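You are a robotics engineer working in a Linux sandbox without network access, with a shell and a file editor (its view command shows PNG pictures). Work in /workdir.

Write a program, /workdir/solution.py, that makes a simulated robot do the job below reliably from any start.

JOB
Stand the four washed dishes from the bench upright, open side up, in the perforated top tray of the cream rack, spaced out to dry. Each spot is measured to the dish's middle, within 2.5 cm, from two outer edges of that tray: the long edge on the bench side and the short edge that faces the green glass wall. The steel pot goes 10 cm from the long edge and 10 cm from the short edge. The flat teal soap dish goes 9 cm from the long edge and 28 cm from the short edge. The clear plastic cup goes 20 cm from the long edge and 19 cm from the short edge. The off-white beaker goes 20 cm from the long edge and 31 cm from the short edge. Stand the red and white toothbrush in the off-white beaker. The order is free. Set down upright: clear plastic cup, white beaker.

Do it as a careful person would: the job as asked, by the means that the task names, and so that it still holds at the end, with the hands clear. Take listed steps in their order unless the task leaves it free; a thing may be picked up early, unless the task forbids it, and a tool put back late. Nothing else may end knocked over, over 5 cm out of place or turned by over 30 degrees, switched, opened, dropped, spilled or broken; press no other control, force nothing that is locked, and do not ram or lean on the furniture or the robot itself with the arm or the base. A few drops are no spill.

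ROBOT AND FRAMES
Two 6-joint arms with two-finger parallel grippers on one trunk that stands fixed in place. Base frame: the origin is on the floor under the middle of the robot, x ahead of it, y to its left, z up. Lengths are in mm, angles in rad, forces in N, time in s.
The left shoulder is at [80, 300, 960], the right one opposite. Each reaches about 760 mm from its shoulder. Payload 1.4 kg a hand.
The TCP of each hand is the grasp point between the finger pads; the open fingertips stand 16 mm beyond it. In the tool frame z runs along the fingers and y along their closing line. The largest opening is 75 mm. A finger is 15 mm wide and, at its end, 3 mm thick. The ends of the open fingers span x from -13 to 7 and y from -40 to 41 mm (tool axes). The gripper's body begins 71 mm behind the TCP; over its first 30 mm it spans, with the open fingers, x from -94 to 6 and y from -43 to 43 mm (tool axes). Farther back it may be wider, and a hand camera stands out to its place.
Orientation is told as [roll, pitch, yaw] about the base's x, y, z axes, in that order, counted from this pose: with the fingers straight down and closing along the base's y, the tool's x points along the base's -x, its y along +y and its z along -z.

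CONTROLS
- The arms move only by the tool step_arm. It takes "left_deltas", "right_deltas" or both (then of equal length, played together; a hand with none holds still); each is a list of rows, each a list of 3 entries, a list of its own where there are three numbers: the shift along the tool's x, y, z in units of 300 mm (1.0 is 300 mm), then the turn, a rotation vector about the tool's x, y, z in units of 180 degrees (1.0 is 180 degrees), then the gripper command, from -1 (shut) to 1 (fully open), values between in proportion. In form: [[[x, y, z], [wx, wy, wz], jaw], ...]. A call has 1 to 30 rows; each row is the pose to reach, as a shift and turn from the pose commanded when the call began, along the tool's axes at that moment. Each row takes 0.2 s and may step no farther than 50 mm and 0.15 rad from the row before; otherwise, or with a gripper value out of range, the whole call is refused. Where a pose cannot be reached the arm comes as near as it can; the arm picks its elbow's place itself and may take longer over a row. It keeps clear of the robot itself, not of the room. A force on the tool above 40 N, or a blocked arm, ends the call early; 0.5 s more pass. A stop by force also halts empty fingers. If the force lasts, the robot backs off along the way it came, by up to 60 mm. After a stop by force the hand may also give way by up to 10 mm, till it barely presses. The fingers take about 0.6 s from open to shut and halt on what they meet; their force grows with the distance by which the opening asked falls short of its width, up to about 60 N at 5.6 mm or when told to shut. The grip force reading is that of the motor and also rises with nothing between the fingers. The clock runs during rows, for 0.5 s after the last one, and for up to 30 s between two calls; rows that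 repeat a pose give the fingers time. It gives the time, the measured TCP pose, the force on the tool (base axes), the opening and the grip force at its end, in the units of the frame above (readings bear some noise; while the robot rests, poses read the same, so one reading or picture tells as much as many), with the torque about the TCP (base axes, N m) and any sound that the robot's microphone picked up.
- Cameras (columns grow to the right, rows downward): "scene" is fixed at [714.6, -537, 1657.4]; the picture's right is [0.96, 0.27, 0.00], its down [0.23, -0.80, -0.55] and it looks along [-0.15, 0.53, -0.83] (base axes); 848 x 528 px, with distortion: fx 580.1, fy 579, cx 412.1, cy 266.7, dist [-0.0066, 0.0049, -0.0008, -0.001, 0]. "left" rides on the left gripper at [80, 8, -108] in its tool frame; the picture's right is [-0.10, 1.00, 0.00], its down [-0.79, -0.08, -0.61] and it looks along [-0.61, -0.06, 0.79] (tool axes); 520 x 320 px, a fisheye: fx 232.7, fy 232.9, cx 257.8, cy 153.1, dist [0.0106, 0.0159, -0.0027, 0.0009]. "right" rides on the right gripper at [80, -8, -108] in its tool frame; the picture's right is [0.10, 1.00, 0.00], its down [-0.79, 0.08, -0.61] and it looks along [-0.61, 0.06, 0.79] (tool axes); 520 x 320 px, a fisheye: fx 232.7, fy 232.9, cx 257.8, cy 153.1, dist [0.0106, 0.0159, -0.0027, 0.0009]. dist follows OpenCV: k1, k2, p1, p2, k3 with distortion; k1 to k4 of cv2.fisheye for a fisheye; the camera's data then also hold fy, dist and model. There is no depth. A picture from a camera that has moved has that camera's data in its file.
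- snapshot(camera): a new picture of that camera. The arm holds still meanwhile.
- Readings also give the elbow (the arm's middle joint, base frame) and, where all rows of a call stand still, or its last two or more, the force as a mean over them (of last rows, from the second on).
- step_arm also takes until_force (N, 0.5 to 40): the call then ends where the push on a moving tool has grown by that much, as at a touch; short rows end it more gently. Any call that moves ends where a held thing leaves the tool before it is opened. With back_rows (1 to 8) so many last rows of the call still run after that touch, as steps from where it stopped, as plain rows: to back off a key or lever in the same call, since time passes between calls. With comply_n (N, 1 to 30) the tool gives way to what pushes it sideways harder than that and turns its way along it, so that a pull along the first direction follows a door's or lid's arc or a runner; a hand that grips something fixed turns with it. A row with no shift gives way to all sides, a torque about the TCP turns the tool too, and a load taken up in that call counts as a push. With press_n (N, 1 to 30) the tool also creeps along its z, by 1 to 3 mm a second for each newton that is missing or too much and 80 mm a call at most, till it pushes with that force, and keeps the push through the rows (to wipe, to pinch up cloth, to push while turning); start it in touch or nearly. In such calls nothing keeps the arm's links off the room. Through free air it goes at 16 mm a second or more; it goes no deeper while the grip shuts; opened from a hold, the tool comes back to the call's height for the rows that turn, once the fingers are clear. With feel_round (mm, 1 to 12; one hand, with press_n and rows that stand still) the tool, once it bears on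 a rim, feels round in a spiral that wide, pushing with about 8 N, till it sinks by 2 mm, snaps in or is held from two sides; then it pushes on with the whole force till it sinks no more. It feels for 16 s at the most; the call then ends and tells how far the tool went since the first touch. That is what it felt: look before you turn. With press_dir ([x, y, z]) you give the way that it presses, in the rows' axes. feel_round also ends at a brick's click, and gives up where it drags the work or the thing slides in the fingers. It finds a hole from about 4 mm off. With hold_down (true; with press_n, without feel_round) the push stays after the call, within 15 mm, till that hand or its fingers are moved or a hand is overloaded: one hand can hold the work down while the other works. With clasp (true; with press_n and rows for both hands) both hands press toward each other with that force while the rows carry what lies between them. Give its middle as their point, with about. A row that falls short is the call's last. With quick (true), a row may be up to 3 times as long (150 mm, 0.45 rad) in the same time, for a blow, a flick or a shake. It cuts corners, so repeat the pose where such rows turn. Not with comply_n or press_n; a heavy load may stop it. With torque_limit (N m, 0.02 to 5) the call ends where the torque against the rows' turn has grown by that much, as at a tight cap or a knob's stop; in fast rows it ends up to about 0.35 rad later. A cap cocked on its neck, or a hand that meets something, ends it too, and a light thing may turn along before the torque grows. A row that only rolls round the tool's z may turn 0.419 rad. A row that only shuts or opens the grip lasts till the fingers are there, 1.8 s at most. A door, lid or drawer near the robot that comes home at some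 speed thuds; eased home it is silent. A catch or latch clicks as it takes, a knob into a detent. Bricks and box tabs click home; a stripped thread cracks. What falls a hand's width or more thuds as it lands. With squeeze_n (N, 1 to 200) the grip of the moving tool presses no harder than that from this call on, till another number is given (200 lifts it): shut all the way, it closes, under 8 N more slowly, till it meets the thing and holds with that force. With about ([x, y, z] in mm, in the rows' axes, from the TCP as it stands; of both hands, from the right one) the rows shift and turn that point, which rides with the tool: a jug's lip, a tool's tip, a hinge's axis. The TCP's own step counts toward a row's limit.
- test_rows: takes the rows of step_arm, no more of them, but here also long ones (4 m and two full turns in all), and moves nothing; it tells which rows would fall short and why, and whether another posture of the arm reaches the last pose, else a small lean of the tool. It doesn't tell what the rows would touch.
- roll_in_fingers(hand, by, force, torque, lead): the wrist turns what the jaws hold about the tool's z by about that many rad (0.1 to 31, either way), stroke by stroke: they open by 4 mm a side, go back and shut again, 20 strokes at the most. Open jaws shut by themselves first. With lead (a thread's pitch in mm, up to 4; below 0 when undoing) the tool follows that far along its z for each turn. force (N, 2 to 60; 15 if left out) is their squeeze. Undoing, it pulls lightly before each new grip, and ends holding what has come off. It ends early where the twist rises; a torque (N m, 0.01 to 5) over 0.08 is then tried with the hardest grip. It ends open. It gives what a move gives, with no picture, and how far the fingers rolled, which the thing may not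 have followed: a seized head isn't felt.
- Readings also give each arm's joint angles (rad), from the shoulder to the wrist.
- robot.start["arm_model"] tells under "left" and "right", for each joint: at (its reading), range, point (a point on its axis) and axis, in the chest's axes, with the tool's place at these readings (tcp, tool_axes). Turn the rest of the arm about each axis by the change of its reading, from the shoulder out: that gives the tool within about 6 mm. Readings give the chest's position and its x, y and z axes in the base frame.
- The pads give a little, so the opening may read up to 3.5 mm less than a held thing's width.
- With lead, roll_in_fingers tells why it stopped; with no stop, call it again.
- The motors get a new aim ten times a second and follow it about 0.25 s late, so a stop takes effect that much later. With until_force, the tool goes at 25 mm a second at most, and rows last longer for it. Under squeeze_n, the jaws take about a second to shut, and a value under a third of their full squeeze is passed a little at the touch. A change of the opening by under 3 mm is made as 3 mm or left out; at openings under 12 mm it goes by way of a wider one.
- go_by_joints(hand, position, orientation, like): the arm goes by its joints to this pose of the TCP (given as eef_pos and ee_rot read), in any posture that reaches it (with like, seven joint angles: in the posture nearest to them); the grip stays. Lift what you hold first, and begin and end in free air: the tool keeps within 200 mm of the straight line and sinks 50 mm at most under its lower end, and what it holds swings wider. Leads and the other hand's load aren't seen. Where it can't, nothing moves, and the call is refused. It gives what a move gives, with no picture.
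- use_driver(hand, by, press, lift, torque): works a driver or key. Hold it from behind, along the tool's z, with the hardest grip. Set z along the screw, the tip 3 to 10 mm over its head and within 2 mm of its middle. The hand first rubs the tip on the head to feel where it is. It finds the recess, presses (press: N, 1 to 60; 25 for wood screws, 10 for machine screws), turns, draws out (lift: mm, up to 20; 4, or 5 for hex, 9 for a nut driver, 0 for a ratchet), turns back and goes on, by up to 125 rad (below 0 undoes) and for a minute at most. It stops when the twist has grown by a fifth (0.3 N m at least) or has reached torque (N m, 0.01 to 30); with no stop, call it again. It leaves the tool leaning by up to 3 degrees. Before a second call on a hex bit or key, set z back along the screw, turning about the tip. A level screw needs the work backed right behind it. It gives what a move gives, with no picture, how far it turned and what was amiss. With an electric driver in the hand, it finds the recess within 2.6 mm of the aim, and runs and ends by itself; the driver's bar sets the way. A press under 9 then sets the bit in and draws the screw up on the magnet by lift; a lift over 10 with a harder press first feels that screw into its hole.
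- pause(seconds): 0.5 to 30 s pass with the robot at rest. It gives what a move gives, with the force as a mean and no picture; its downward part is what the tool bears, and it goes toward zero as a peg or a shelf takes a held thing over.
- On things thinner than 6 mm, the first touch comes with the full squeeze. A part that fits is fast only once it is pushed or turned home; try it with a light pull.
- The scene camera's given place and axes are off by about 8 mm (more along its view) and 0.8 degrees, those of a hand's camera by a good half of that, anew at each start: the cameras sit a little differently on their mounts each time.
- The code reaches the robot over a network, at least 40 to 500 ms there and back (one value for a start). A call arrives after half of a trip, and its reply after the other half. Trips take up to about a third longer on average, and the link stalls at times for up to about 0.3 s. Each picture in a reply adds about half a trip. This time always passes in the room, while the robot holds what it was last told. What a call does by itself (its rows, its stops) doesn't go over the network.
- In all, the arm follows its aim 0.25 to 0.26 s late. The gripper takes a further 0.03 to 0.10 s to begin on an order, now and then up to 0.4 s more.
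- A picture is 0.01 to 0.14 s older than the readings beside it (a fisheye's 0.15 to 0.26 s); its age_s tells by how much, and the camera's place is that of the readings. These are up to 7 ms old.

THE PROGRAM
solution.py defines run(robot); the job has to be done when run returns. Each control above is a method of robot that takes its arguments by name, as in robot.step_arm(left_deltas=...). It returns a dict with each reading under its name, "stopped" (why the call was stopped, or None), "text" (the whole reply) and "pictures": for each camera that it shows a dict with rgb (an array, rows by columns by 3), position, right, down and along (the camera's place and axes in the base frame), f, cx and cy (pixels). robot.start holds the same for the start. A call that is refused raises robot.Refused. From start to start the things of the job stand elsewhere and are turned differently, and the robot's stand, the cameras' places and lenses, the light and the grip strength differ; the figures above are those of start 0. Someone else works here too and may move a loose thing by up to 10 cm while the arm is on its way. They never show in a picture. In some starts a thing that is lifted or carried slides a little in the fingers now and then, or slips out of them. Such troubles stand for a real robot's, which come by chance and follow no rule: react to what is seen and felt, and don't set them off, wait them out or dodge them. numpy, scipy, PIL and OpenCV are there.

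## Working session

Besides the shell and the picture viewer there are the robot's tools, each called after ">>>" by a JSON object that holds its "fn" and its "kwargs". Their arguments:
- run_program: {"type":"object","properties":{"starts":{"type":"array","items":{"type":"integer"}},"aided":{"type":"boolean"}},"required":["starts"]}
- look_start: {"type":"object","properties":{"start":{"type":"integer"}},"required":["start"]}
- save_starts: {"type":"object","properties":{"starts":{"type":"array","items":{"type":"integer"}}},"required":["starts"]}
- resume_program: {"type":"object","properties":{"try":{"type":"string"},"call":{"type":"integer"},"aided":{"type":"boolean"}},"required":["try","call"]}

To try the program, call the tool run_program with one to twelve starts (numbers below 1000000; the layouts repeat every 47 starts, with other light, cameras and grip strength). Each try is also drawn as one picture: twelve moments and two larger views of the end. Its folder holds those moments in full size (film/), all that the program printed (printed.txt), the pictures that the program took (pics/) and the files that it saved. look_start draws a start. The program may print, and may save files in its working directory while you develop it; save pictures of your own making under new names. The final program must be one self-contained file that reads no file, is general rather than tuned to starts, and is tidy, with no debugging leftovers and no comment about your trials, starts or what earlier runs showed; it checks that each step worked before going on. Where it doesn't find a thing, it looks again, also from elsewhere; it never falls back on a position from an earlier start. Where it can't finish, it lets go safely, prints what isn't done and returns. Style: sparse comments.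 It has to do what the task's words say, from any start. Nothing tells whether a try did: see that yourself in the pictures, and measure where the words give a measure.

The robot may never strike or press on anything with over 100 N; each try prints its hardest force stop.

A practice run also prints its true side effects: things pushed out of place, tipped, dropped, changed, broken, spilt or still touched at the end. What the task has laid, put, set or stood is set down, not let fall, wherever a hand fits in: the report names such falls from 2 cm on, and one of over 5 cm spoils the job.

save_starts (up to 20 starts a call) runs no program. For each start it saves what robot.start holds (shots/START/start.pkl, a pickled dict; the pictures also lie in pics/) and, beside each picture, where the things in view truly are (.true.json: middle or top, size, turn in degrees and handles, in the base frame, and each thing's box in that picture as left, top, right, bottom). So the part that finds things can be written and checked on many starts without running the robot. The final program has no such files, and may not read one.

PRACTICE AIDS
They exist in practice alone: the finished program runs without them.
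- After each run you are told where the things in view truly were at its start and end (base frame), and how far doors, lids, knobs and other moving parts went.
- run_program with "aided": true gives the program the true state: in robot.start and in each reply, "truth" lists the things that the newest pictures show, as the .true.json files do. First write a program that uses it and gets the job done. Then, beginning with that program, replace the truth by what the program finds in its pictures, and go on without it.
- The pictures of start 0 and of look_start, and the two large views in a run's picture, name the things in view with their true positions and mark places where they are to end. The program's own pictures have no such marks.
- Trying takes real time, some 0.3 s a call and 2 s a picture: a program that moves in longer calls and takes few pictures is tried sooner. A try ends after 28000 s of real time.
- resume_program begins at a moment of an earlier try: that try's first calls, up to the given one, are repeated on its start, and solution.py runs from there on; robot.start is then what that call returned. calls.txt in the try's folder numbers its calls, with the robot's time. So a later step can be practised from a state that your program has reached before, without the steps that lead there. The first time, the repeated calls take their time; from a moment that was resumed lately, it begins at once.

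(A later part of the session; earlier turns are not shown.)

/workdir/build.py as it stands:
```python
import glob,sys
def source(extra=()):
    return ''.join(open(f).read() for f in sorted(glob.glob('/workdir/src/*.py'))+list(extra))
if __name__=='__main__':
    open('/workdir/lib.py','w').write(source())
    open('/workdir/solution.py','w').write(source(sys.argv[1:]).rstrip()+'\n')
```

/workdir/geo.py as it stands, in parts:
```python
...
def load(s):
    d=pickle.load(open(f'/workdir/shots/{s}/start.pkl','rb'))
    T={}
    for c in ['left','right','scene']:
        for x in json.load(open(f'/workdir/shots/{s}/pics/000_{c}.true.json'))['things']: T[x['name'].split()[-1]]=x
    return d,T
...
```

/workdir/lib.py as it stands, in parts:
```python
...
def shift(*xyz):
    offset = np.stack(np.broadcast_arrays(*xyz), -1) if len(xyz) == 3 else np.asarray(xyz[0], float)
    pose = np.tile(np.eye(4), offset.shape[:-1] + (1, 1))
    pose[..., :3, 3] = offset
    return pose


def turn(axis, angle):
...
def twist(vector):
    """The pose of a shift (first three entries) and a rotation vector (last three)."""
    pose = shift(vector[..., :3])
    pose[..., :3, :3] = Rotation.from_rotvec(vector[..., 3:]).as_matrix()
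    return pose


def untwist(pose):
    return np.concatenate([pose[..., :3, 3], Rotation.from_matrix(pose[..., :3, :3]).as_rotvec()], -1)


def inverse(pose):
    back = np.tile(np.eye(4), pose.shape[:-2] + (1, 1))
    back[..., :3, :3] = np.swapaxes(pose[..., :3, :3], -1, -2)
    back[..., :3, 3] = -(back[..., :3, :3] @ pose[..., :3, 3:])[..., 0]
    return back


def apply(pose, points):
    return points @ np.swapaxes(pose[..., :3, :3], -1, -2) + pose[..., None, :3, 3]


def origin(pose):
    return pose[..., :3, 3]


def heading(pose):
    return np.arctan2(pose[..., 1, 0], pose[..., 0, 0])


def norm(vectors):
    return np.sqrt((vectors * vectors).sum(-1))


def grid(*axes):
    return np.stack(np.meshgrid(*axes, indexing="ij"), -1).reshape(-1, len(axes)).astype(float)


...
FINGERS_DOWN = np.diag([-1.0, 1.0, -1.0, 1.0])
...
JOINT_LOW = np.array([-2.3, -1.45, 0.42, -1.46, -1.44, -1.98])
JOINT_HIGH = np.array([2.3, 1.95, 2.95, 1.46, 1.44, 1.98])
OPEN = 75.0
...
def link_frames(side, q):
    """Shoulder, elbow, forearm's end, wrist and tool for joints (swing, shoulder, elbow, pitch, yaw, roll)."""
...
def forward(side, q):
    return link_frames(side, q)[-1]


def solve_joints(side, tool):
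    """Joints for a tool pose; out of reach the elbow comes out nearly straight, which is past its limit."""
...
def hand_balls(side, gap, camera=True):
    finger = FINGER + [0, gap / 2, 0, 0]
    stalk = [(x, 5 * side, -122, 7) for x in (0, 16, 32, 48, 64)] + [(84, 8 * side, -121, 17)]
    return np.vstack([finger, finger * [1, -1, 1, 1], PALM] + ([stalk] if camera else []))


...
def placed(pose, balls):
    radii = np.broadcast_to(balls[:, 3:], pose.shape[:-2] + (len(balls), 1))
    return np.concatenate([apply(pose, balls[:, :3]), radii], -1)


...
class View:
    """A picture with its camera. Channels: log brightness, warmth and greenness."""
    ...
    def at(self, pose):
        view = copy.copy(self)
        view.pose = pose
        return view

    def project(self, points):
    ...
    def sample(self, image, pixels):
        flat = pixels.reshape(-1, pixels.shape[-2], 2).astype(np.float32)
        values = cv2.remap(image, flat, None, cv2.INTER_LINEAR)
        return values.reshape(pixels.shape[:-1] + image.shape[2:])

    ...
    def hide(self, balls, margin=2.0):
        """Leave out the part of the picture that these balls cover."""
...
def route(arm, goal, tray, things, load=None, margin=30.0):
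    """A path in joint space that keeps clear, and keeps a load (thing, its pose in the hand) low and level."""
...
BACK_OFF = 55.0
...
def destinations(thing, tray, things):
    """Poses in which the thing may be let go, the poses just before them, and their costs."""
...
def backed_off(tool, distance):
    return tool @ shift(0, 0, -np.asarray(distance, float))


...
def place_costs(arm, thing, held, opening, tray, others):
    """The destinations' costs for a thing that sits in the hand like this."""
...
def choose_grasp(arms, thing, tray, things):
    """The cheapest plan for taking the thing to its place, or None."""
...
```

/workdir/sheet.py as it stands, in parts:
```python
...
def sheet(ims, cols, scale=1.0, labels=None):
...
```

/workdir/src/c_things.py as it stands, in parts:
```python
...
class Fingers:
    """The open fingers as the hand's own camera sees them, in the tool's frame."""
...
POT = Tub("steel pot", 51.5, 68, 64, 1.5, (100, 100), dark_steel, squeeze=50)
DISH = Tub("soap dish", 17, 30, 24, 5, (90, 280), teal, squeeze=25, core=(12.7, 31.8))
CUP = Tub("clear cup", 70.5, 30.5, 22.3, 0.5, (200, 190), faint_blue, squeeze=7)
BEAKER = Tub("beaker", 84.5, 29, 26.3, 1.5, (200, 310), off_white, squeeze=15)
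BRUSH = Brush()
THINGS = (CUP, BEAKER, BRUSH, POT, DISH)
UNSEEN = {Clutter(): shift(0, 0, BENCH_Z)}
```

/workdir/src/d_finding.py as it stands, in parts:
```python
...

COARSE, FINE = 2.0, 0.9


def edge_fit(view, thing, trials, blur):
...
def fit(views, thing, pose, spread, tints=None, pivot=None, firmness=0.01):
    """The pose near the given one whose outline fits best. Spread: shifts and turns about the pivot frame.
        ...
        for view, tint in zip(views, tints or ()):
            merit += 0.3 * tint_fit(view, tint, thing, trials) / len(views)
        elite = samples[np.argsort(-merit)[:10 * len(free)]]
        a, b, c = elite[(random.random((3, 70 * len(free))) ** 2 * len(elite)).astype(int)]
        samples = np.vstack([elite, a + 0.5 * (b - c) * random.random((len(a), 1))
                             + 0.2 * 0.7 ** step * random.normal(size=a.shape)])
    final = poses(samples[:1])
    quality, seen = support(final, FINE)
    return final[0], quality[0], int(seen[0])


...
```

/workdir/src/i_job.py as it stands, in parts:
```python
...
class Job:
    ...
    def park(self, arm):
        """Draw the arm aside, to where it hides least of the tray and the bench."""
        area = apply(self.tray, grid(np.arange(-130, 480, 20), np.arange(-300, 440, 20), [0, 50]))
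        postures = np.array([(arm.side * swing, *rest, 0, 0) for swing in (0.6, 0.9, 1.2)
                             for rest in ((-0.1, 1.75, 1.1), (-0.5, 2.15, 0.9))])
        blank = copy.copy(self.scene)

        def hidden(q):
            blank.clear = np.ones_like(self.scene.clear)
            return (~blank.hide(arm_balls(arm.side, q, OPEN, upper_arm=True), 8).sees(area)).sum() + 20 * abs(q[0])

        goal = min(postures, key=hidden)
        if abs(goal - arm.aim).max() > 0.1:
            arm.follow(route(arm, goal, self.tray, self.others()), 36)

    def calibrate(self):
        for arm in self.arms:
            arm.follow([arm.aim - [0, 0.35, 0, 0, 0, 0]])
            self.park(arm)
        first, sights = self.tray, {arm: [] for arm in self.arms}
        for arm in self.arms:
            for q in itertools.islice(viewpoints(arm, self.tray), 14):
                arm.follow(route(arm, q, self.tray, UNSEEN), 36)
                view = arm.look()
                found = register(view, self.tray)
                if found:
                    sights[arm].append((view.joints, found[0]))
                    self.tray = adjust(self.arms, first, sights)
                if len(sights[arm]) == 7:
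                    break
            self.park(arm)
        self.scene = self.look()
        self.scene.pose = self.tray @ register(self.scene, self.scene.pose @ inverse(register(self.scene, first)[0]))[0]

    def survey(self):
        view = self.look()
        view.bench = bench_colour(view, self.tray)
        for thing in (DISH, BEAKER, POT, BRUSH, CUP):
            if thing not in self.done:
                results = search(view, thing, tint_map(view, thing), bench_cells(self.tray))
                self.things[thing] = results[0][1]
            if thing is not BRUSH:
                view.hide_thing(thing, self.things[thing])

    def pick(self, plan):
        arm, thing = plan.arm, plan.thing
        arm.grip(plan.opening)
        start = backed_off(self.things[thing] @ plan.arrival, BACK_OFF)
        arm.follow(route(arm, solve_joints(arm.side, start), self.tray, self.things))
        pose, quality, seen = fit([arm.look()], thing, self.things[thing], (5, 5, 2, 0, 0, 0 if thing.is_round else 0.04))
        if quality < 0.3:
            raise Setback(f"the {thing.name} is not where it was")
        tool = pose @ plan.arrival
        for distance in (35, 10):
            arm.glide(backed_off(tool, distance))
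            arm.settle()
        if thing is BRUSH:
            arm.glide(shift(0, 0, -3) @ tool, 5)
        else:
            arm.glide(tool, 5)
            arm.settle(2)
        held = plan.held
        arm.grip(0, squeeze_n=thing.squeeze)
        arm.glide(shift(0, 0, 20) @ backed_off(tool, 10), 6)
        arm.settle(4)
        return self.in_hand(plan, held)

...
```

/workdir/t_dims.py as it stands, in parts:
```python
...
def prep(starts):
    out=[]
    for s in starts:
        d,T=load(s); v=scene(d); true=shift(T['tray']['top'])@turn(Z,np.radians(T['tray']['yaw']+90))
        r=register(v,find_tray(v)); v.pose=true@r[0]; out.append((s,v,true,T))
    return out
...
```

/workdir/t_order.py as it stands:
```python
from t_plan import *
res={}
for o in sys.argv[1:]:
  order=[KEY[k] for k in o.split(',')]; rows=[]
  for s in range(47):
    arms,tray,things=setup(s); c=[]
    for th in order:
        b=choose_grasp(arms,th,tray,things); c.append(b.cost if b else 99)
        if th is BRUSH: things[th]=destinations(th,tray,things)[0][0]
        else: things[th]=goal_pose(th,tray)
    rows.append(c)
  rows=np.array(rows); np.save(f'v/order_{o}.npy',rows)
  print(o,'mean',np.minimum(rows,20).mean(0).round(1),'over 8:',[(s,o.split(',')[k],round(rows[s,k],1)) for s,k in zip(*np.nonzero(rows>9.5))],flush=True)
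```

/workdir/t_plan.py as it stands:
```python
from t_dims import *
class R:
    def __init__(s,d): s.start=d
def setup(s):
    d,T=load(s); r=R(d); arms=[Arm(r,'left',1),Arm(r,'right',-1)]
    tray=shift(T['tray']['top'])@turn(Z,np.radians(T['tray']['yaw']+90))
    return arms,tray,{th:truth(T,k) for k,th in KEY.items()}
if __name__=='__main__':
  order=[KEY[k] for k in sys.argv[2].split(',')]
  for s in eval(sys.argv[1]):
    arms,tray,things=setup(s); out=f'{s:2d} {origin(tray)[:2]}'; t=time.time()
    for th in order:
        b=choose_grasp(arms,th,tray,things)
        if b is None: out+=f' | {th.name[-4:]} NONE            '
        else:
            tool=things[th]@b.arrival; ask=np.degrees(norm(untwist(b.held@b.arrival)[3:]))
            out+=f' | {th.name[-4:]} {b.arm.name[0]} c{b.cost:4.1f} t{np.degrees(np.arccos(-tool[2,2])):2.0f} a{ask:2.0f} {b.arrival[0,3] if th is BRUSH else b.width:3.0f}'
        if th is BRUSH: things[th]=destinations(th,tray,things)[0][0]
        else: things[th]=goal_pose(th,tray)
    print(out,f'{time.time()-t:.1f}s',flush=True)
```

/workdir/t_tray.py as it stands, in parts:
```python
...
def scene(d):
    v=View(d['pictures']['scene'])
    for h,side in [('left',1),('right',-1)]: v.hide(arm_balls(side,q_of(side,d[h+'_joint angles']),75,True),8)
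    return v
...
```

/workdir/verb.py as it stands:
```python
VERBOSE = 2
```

```bash
cd /workdir && cat t_dims.py | head -30; cat t_tray.py | head -12; cat sheet.py; ls runs/008_start3 runs/008_start3/pics | head -70 | tr '\n' ' '
```

```text
from t_tray import *
import pickle
KEY={'pot':POT,'beaker':BEAKER,'dish':DISH,'cup':CUP,'toothbrush':BRUSH}
def truth(T,k):
    tyaw=np.radians(T['tray']['yaw']+90); c=T[k]['centre']
    p=shift(c[0],c[1],800)@turn(Z,np.radians(T[k]['yaw']+90) if k in('dish','toothbrush') else 0)
    return p@shift(0,-3,0) if k=='toothbrush' else p
def prep(starts):
    out=[]
    for s in starts:
        d,T=load(s); v=scene(d); true=shift(T['tray']['top'])@turn(Z,np.radians(T['tray']['yaw']+90))
        r=register(v,find_tray(v)); v.pose=true@r[0]; out.append((s,v,true,T))
    return out
if __name__=='__main__':
    D=prep(range(47)); pickle.dump(D,open('/tmp/D.pkl','wb'))
    for k,th in KEY.items():
        rows=[]
        for s,v,tr,T in D:
            P=apply(tr,grid(np.arange(175,450,8),np.arange(-320,400,8),[-20])); P=P[v.sees(P)]
            ref=np.median(v.sample(v.channels,v.project(P)),0)
            b=apply(truth(T,k),th.body); b=b[v.sees(b)]
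            if len(b)<5: continue
            c=v.sample(cv2.GaussianBlur(v.channels,(0,0),1.),v.project(b))-ref
            rows.append(np.percentile(c,[15,50,85],axis=0).T.ravel())
        rows=np.array(rows); np.set_printoptions(precision=2); print(k,'L15 50 85 | warm | green'); print(np.percentile(rows,[0,10,50,90,100],axis=0))
    rows=[]
    for s,v,tr,T in D:
        P=apply(tr,grid(np.arange(175,450,3),np.arange(-320,400,3),[-20])); P=P[v.sees(P)]
        for k,th in KEY.items(): P=P[norm(P-origin(truth(T,k)))>th.size+60]
        c=v.sample(cv2.GaussianBlur(v.channels,(0,0),1.),v.project(P)); rows.append(np.percentile(c-np.median(c,0),[2,15,85,98],axis=0).T.ravel())
from lib import *
from geo import load
import time,sys
np.set_printoptions(precision=1,suppress=True,linewidth=200)
def q_of(side,j): return np.array([-side*j[0],j[1],j[3],j[4],side*(j[5]-np.pi/2),-side*j[6]])
def scene(d):
    v=View(d['pictures']['scene'])
    for h,side in [('left',1),('right',-1)]: v.hide(arm_balls(side,q_of(side,d[h+'_joint angles']),75,True),8)
    return v
if __name__=='__main__':
  o=[];t=time.time()
  for s in range(47):
import sys, cv2, numpy as np
def sheet(ims, cols, scale=1.0, labels=None):
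    out=[]
    for i,im in enumerate(ims):
        im=cv2.resize(im,None,fx=scale,fy=scale,interpolation=cv2.INTER_AREA if scale<1 else cv2.INTER_CUBIC)
        if labels is not None: cv2.putText(im,str(labels[i]),(5,18),0,0.6,(0,0,255),2)
        out.append(im)
    h=max(o.shape[0] for o in out); w=max(o.shape[1] for o in out)
    rows=(len(out)+cols-1)//cols
    S=np.zeros((rows*h,cols*w,3),np.uint8)
    for i,o in enumerate(out):
        S[i//cols*h:i//cols*h+o.shape[0], i%cols*w:i%cols*w+o.shape[1]]=o
    return S
if __name__=='__main__':
    out=sys.argv[1]; cols=int(sys.argv[2]); sc=float(sys.argv[3])
    fs=sys.argv[4:]
    cv2.imwrite(out,sheet([cv2.imread(f) for f in fs],cols,sc,[f.split('/')[-3][-8:]+'/'+f.split('/')[-1][:-4] if f.count('/')>1 else f for f in fs]))
runs/008_start3: calls.txt film film.png log.pkl pics printed.txt solution.py  runs/008_start3/pics: 000_left.json 000_left.png 000_right.json 000_right.png 000_scene.json 000_scene.png 008_left.json 008_left.png 010_left.json 010_left.png 013_left.json 013_left.png 016_left.json 016_left.png 019_left.json 019_left.png 021_left.json 021_left.png 024_left.json 024_left.png 028_right.json 028_right.png 031_right.json 031_right.png 033_right.json 033_right.png 036_right.json 036_right.png 038_right.json 038_right.png 041_right.json 041_right.png 044_right.json 044_right.png 047_scene.json 047_scene.png 048_scene.json 048_scene.png 052_right.json 052_right.png 074_right.json 074_right.png 078_right.json 078_right.png 093_scene.json 093_scene.png 097_left.json 097_left.png 101_scene.json 101_scene.png 105_right.json 105_right.png 126_right.json 126_right.png 131_right.json 131_right.png 149_scene.json 149_scene.png 152_right.json 152_right.png 
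```

```bash
cd /workdir && ls runs/008_start3/pics/*.png | tail -14 | tr '\n' ' '; python3 - <<'EOF'
import cv2,glob
f=sorted(glob.glob('/workdir/runs/008_start3/pics/*scene.png'))[-1]
im=cv2.imread(f); cv2.imwrite('/workdir/v/a.png',cv2.resize(im[60:400,150:680],None,fx=2,fy=2,interpolation=cv2.INTER_CUBIC))
EOF
```

```text
runs/008_start3/pics/131_right.png runs/008_start3/pics/149_scene.png runs/008_start3/pics/152_right.png runs/008_start3/pics/169_right.png runs/008_start3/pics/176_right.png runs/008_start3/pics/198_scene.png runs/008_start3/pics/201_right.png runs/008_start3/pics/215_right.png runs/008_start3/pics/219_right.png runs/008_start3/pics/234_scene.png runs/008_start3/pics/237_left.png runs/008_start3/pics/253_left.png runs/008_start3/pics/258_left.png runs/008_start3/pics/273_scene.png 
```

View /workdir/v/a.png

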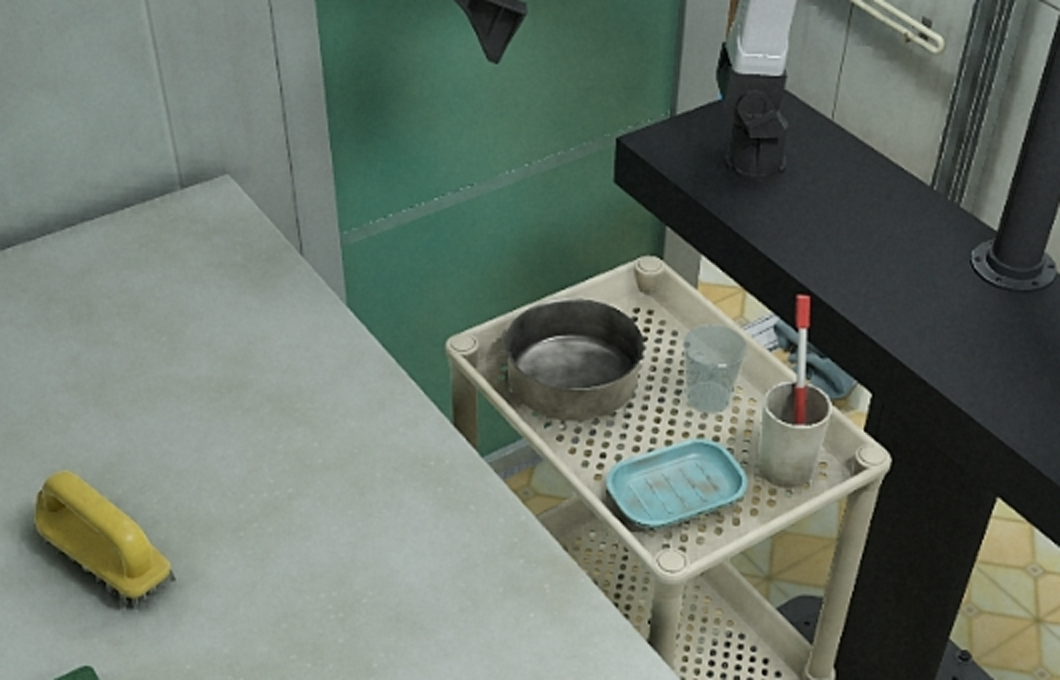

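```bash
cd /workdir && python3 - <<'EOF'
from t_dims import *
import json,glob,collections
D=collections.defaultdict(list)
for s in range(47):
    d,T=load(s); tray=shift(T['tray']['top'])@turn(Z,np.radians(T['tray']['yaw']+90))
    J=json.load(open(glob.glob(f'shots/{s}/pics/*scene.true.json')[0]))
    J=J if isinstance(J,list) else J.get('things',J)
    for t in J:
        c=t.get('centre') or t.get('top') or t.get('middle')
        if c: D[t['name']].append(apply(inverse(tray),np.array([c],float))[0])
for k,v in D.items(): v=np.array(v); print(k,len(v),v.min(0),v.max(0))
EOF
sleep 200; cat v/o1.txt v/o2.txt
```

```text
steel pot 47 [ 286.4 -210.     6. ] [ 288.  -209.3    6. ]
top rack tray 47 [0. 0. 0.] [0. 0. 0.]
soap dish 47 [190.   94.8 -12. ] [408.7 354.  -12. ]
clear dosing cup 47 [256.7 -60.1  15. ] [257.4 -59.4  15. ]
white beaker 47 [187.  59.  23.] [396. 166.  23.]
old toothbrush 47 [274.4   2.8 -15. ] [275.1   3.5 -15. ]
yellow bench drawer 38 [ 363.5 -297.  -151. ] [ 364. -297. -151.]
green bench drawer 42 [ 363.5  250.  -151. ] [ 364.   250.3 -151. ]
cup,beaker,pot,dish,toothbrush mean [0.9 1.2 2.8 5.1 2.4] over 8: [(np.int64(6), 'toothbrush', np.float64(99.0)), (np.int64(11), 'toothbrush', np.float64(99.0)), (np.int64(17), 'toothbrush', np.float64(12.2)), (np.int64(24), 'beaker', np.float64(13.9)), (np.int64(24), 'toothbrush', np.float64(12.2)), (np.int64(34), 'dish', np.float64(16.2))]
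cup,beaker,toothbrush,pot,dish mean [0.9 1.2 0.8 2.8 5.2] over 8: [(np.int64(24), 'beaker', np.float64(13.9)), (np.int64(34), 'dish', np.float64(16.2))]
dish,cup,beaker,pot,toothbrush mean [3.3 0.9 1.2 2.8 2.4] over 8: [(np.int64(6), 'toothbrush', np.float64(99.0)), (np.int64(11), 'toothbrush', np.float64(99.0)), (np.int64(17), 'toothbrush', np.float64(12.2)), (np.int64(24), 'beaker', np.float64(13.9)), (np.int64(24), 'toothbrush', np.float64(12.2)), (np.int64(34), 'dish', np.float64(12.1))]
cup,beaker,dish,pot,toothbrush mean [0.9 1.2 4.1 2.8 2.4] over 8: [(np.int64(6), 'toothbrush', np.float64(99.0)), (np.int64(11), 'toothbrush', np.float64(99.0)), (np.int64(17), 'toothbrush', np.float64(12.2)), (np.int64(24), 'beaker', np.float64(13.9)), (np.int64(24), 'toothbrush', np.float64(12.2)), (np.int64(34), 'dish', np.float64(13.1))]
```

```bash
cd /workdir && (python3 t_order.py dish,cup,beaker,toothbrush,pot > v/o1.txt 2>&1 &) ; python3 - <<'EOF'
from t_dims import *
from sheet import sheet
ims=[]
for s,v,tr,T in prep([3,8,17,34]):
    xs=np.arange(-200,760,1.6); ys=np.arange(-500,620,1.6)
    px=v.project(apply(tr,grid(xs,ys,[-20]))).reshape(len(xs),len(ys),2)
    im=v.sample(load(s)[0]['pictures']['scene']['rgb'],px)[...,::-1].copy()
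    for x in range(-200,760,100): cv2.putText(im,str(x),(0,int((x+200)/1.6)),0,.5,(0,0,255)); cv2.line(im,(0,int((x+200)/1.6)),(30,int((x+200)/1.6)),(0,0,255))
    for y in range(-500,620,100): cv2.putText(im,str(y),(int((y+500)/1.6),12),0,.5,(0,0,255))
    ims.append(im)
cv2.imwrite('v/a.png',sheet(ims,2,.85))
EOF
```

```text
(no output)
```

View /workdir/v/a.png

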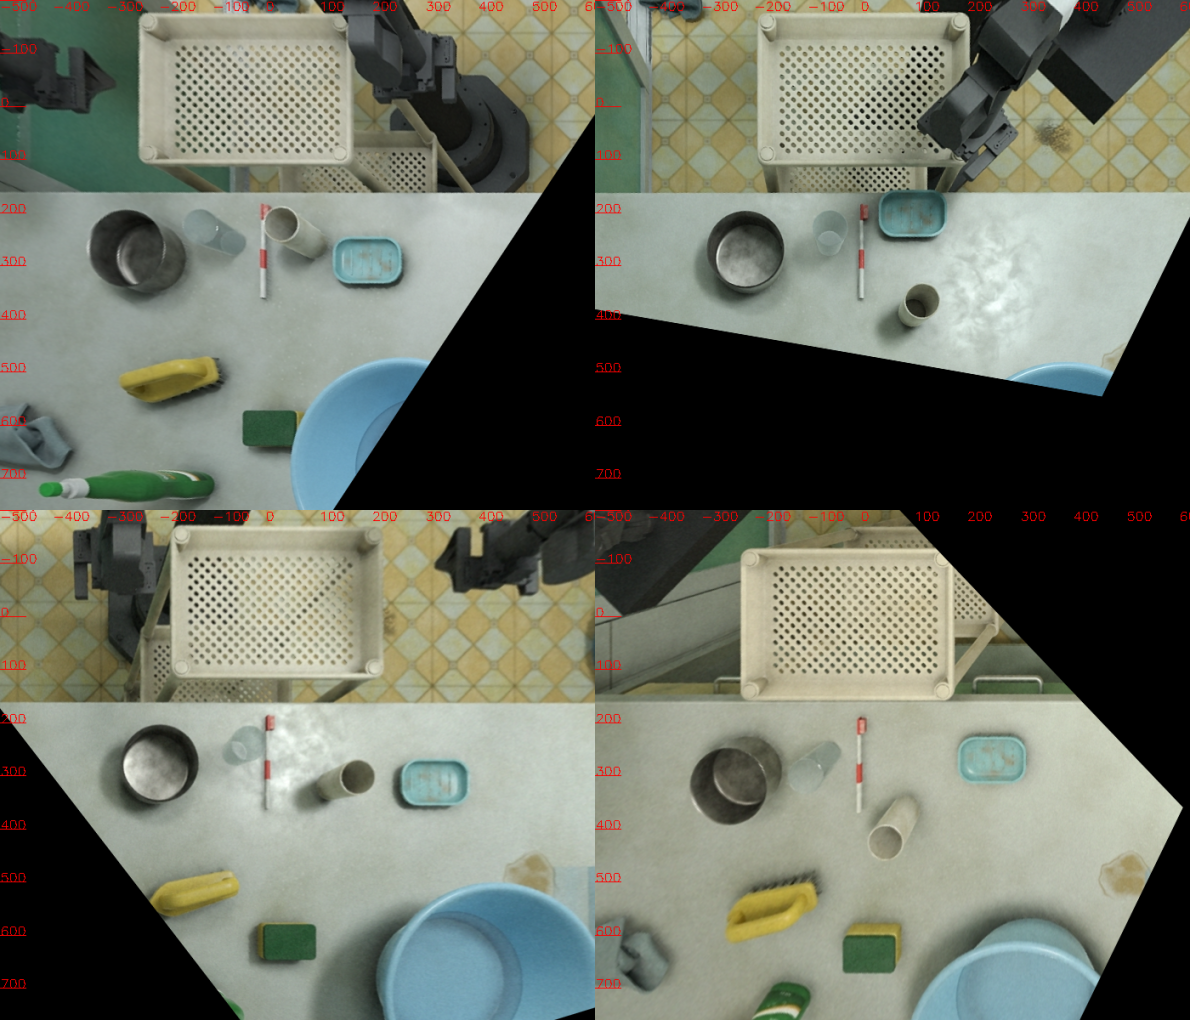

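```bash
cd /workdir && cat v/o1.txt; cat > src/e_arm.py <<'EOF'
# ---------------------------------------------------------------- moving an arm

class Setback(Exception):
    """A step did not work out; the job goes on from a fresh look."""


PADS = np.array([[-5.0, -40, -12], [-5, 40, -12]])
FRICTION = np.radians([0.14, 0.2, 0.25, 0.22, 0.2, 0.2])
FRICTION_PER_TORQUE = np.radians([0, 0.05, 0.03, 0.05, 0, 0])


def gravity_torques(side, q):
    frames = link_frames(side, q)
    out = np.stack([np.cos(q[..., 0]), np.sin(q[..., 0]), 0 * q[..., 0]], -1)
    shoulder, elbow, end, _, hand = ((origin(frame) * out).sum(-1) / 100
                                     for frame in frames[:-1] + (frames[-1] @ shift(-40, 0, -110),))
    return np.stack([0 * hand, 1.2 * elbow + 0.9 * end + hand - 3.1 * shoulder, 0.9 * end + hand - 1.9 * elbow,
                     hand - end, 0 * hand, 0 * hand], -1)


def joint_errors(side, q, errors):
    """How far the true joints lie from their readings: six offsets, and three joints that flex under gravity."""
    return errors[:6] + np.r_[0, errors[6:9], 0, 0] * gravity_torques(side, q)


class Arm:
    """One arm, moved in true joint angles. Its commands lead the aim by the joints' friction and by their sag."""

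    def __init__(self, robot, name, side):
        self.robot, self.name, self.side = robot, name, side
        self.reading = robot.start
        self.errors = np.zeros(15)
        view = View(robot.start["pictures"][name])
        self.given_mount = inverse(self.read_pose()) @ view.pose
        fingers = fit([view.at(self.given_mount)], Fingers(), np.eye(4), (3, 3, 6, 0.006, 0.006, 0.006),
                      pivot=self.given_mount, firmness=0.005).pose
        self.pads_in_view = apply(inverse(self.given_mount) @ fingers, PADS)
        self.opening = OPEN
        self.lead, self.sag = np.zeros(6), np.zeros(6)
        self.command = self.read_aim = solve_joints(side, self.read_pose())

    def read_pose(self):
        pose = shift(self.reading[self.name + "_eef_pos"])
        pose[:3, :3] = Rotation.from_euler("xyz", self.reading[self.name + "_ee_rot"]).as_matrix()
        return pose @ FINGERS_DOWN

    def true_joints(self, read):
        return read + joint_errors(self.side, read, self.errors)

    def read_joints(self, true):
        return true - joint_errors(self.side, true, self.errors)

    @property
    def aim(self):
        return self.true_joints(self.read_aim)

    @property
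    def joints(self):
        return self.true_joints(solve_joints(self.side, self.read_pose()))

    @property
    def tool(self):
        return forward(self.side, self.joints)

    @property
    def miss(self):
        return origin(self.tool) - origin(forward(self.side, self.aim))

    @property
    def mount(self):
        return self.given_mount @ twist(self.errors[9:])

    @property
    def gap(self):
        return self.reading[self.name + "_finger_gap"]

    def margin(self, q):
        """The angle left to the nearest joint limit."""
        read = self.read_joints(q)
        return np.minimum(read - JOINT_LOW, JOINT_HIGH - read).min(-1)

    def friction(self):
        return FRICTION + FRICTION_PER_TORQUE * abs(gravity_torques(self.side, self.read_aim))

    def look(self):
        view = View(self.robot.snapshot(camera=self.name)["pictures"][self.name])
        view.joints = solve_joints(self.side, view.pose @ inverse(self.given_mount))
        view.tool = forward(self.side, self.true_joints(view.joints))
        view.pose = view.tool @ self.mount
        return view.hide(placed(view.tool, hand_balls(self.side, self.gap, camera=False)), 0.5)

    def send(self, commands, openings, **options):
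        for first in range(0, len(commands), 30):
            part = commands[first:first + 30]
            steps = untwist(inverse(forward(self.side, self.command)) @ forward(self.side, part))
            rows = [[(step[:3] / 300).tolist(), (step[3:] / np.pi).tolist(), float(2 * opening / OPEN - 1)]
                    for step, opening in zip(steps, openings[first:])]
            self.reading = self.robot.step_arm(**{self.name + "_deltas": rows}, **options)
            self.command = part[-1]
            expected = forward(self.side, self.command - self.lead - self.sag)
            if self.reading["stopped"] or norm(origin(self.read_pose()) - origin(expected)) > 40:
                self.stay()
                self.command = self.read_aim + self.lead + self.sag
                raise Setback(f"the {self.name} arm was stopped: {self.reading['stopped'] or 'it fell short'}")

    def stay(self):
        """Take the place where the tool has got to as the aim."""
        self.read_aim = solve_joints(self.side, self.read_pose())

    def follow(self, path, pace=36.0, correct=True):
        """Go through these joint angles by at most pace mm a row, making up for the last miss unless in touch."""
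        if correct:
            error = self.aim - self.joints
            lead = np.clip(self.lead + error, -self.friction(), self.friction())
            self.lead, self.sag = lead, np.clip(self.sag + self.lead + error - lead, -0.06, 0.06)
        commands = [self.command]
        for aim in np.clip(self.read_joints(np.array(path)), JOINT_LOW - 0.04, JOINT_HIGH + 0.04):
            change, self.read_aim = aim - self.read_aim, aim
            self.lead = np.clip(self.lead + 2 * change, -self.friction(), self.friction())
            commands.append(np.clip(aim + self.lead + self.sag, JOINT_LOW - 0.06, JOINT_HIGH + 0.06))
        poses = forward(self.side, np.array(commands))
        steps = untwist(inverse(poses[:-1]) @ poses[1:])
        effort = np.r_[0, np.cumsum(np.maximum(norm(steps[:, :3]), 280 * norm(steps[:, 3:])) / pace + 1e-6)]
        marks = np.linspace(0, effort[-1], int(effort[-1]) + 2)[1:]
        self.send(np.stack([np.interp(marks, effort, column) for column in np.transpose(commands)], -1),
                  np.full(len(marks), self.opening))

    def settle(self, tolerance=2.0):
        for _ in range(3):
            if norm(self.miss) > tolerance:
                self.follow([self.aim])

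    def glide(self, tool, pace=12.0, correct=True):
        """Move the tool to this pose on a straight line."""
        start = forward(self.side, self.aim)
        path = solve_joints(self.side, start @ twist(np.linspace(0, 1, 9)[1:, None] * untwist(inverse(start) @ tool)))
        if self.margin(path).min() < -0.2 or norm(origin(forward(self.side, path[-1])) - origin(tool)) > 8:
            raise Setback(f"the {self.name} arm cannot reach that far")
        self.follow(path, pace, correct)

    def touch_down(self, tool, beyond):
        """Come down to this pose, and up to so much lower, until the tool is held up."""
        self.glide(shift(0, 0, 7) @ tool, 8)
        self.settle()
        for depth in np.arange(0, beyond + 0.1, 3.5):
            self.glide(shift(0, 0, -depth) @ tool, 4, correct=False)
            if self.miss[Z] > 3.5:
                break
        self.stay()
        self.follow([self.aim], correct=False)

    def grip(self, opening, rows=1, **options):
        self.opening = opening
        self.send(np.tile(self.command, (rows, 1)), np.linspace(min(self.gap, OPEN), opening, rows + 1)[1:], **options)


EOF
python3 - <<'EOF'
import re
p='/workdir/src/d_finding.py'; s=open(p).read()
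s=s.replace('''COARSE, FINE = 2.0, 0.9
''','''COARSE, FINE = 2.0, 0.9
Fit = collections.namedtuple("Fit", "pose quality seen")
''')
s=s.replace("return final[0], quality[0], int(seen[0])","return Fit(final[0], quality[0], int(seen[0]))")
open(p,'w').write(s)
p='/workdir/src/i_job.py'; s=open(p).read()
a=s.index("    def pick(self, plan):")
s=s[:a]+'''    def travel(self, arm, tool, load=None):
        things = self.others(load and load[0])
        path = route(arm, solve_joints(arm.side, tool), self.tray, things, load, 20 if load else 30)
        arm.follow(path[:18], 22 if load else 36)
        arm.follow(path[18:], 20 if load else 30)

    def pick(self, plan):
        arm, thing = plan.arm, plan.thing
        arm.opening = plan.opening
        self.travel(arm, backed_off(self.things[thing] @ plan.arrival, BACK_OFF))
        for distance in (30, 12):
            found = fit([arm.look()], thing, self.things[thing], (5, 5, 2, 0, 0, 0 if thing.is_round else 0.04))
            if found.quality < 0.3:
                raise Setback(f"the {thing.name} is not where it was")
            self.things[thing] = found.pose
            tool = found.pose @ plan.arrival
            arm.glide(backed_off(tool, distance))
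        if thing is BRUSH:
            arm.touch_down(tool, 7)
        else:
            arm.settle()
            arm.glide(tool, 5)
            arm.settle(3)
        arm.grip(0, squeeze_n=thing.squeeze)
        if abs(arm.gap - plan.width) > 8:
            raise Setback(f"the fingers missed the {thing.name}")
        arm.stay()
        arm.glide(shift(0, 0, 20) @ backed_off(arm.tool, 10), 6, correct=False)
        arm.settle(5)
        held = self.in_hand(plan, plan.held)
        if held is None:
            arm.glide(tool, 6)
            raise Setback(f"the {thing.name} is not in the hand")
        return held

    def in_hand(self, plan, held):
        view = plan.arm.look()
        for scale in (1, 2.5):
            found = fit([view], plan.thing, view.tool @ held, scale * np.array([4, 1.5, 4, 0.06, 0.08, 0.06]), pivot=view.tool)
            if found.quality > 0.28:
                return inverse(view.tool) @ found.pose
        return None

    def place(self, plan, held):
        arm, thing, others = plan.arm, plan.thing, self.others(plan.thing)
        ends, overs, _ = destinations(thing, self.tray, others)
        costs = place_costs(arm, thing, held, plan.opening, self.tray, others)
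        if not np.isfinite(costs.min()):
            raise Setback("no place")
        end, over = ends[costs.argmin()], overs[costs.argmin()]
        self.travel(arm, over @ inverse(held), (thing, held))
        now = self.in_hand(plan, held)
        now = held if now is None else now
        if thing.is_round:
            now = now @ turn(Z, -heading(inverse(held) @ now))
        arm.glide(over @ inverse(now))
        if thing is BRUSH:
            arm.settle()
            arm.glide(shift(0, 0, 40) @ end @ inverse(now), 10)
        arm.touch_down(end @ inverse(now), 10.5)
        self.things[thing] = arm.tool @ now
        arm.grip(plan.opening, rows=4)
        arm.glide(backed_off(arm.tool, 25))
        arm.glide(backed_off(forward(arm.side, arm.aim), BACK_OFF - 25))
        view = arm.look()
        if thing is not BRUSH:
            self.things[thing] = fit([view], thing, end, (5, 5, 2, 0, 0, 0 if thing.is_round else 0.04)).pose

    def work(self):
        self.done = set()
        self.calibrate()
        for thing in THINGS:
            for attempt in range(3):
                self.survey()
                plan = choose_grasp(self.arms, thing, self.tray, self.things)
                try:
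                    self.place(plan, self.pick(plan))
                    self.done.add(thing)
                except Setback as setback:
                    print(setback)
                    plan.arm.look()
                    plan.arm.grip(plan.opening, rows=4)
                    plan.arm.glide(backed_off(plan.arm.tool, 30))
                self.park(plan.arm)
                if thing in self.done:
                    break
        self.survey()


def run(robot):
    Job(robot).work()
'''
s=s.replace("self.others()), 36)","self.others()))").replace("UNSEEN), 36)","UNSEEN))")
s=s.replace("self.things[thing] = results[0][1]","self.things[thing] = results[0][1] if results else self.things[thing]")
open(p,'w').write(s)
p='/workdir/src/c_things.py'; s=open(p).read()
s=s.replace("THINGS = (CUP, BEAKER, BRUSH, POT, DISH)","THINGS = (DISH, CUP, BEAKER, BRUSH, POT)")
open(p,'w').write(s)
p='/workdir/dbg.py'; s=open(p).read()
s=s.replace("def miss(arm): return origin(arm.tool) - origin(forward(arm.side, arm.aim))","def miss(arm): return arm.miss")
s=s.replace("LOG.append((s.n, k, kw, {a: b for a, b in out.items() if a != 'arm_model'}))","LOG.append((s.n, k, kw, {a: b for a, b in out.items() if a != 'arm_model'}))\n            if k == 'snapshot' and 'JOB' in globals(): STATE[s.n] = {KEYS[t]: p for t, p in JOB.things.items() if t in KEYS}")
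s=s.replace("SEEN = {}","SEEN = {}; STATE = {}").replace("dict(log=LOG,","dict(log=LOG, state=STATE, mounts=[a.given_mount for a in JOB.arms],")
s=s.replace("wrap(Arm, 'send', _send)","wrap(Arm, 'send', _send)\nwrap(Arm, 'touch_down', lambda r, t, arm, tool, b: say('down', origin(arm.tool) - origin(tool)))")
s=s.replace("""    if VERBOSE > 1: say('   send', len(aims), 'miss', miss(arm), 'q', np.degrees(arm.joints - arm.aim).round(2).tolist(), 'F', arm.reading[arm.name + '_wrist_force'], 'gap', arm.gap, arm.reading[arm.name + '_finger_force'])""","""    if VERBOSE > 1: say('   send', len(aims), 'miss', miss(arm), 'F', arm.reading[arm.name + '_wrist_force'], 'gap', arm.gap)""")
open(p,'w').write(s)
EOF
python3 build.py verb.py dbg.py; sleep 60; cat v/o1.txt
```

```text
dish,cup,beaker,toothbrush,pot mean [3.3 0.9 1.2 0.8 2.8] over 8: [(np.int64(24), 'beaker', np.float64(13.9)), (np.int64(34), 'dish', np.float64(12.1))]
```

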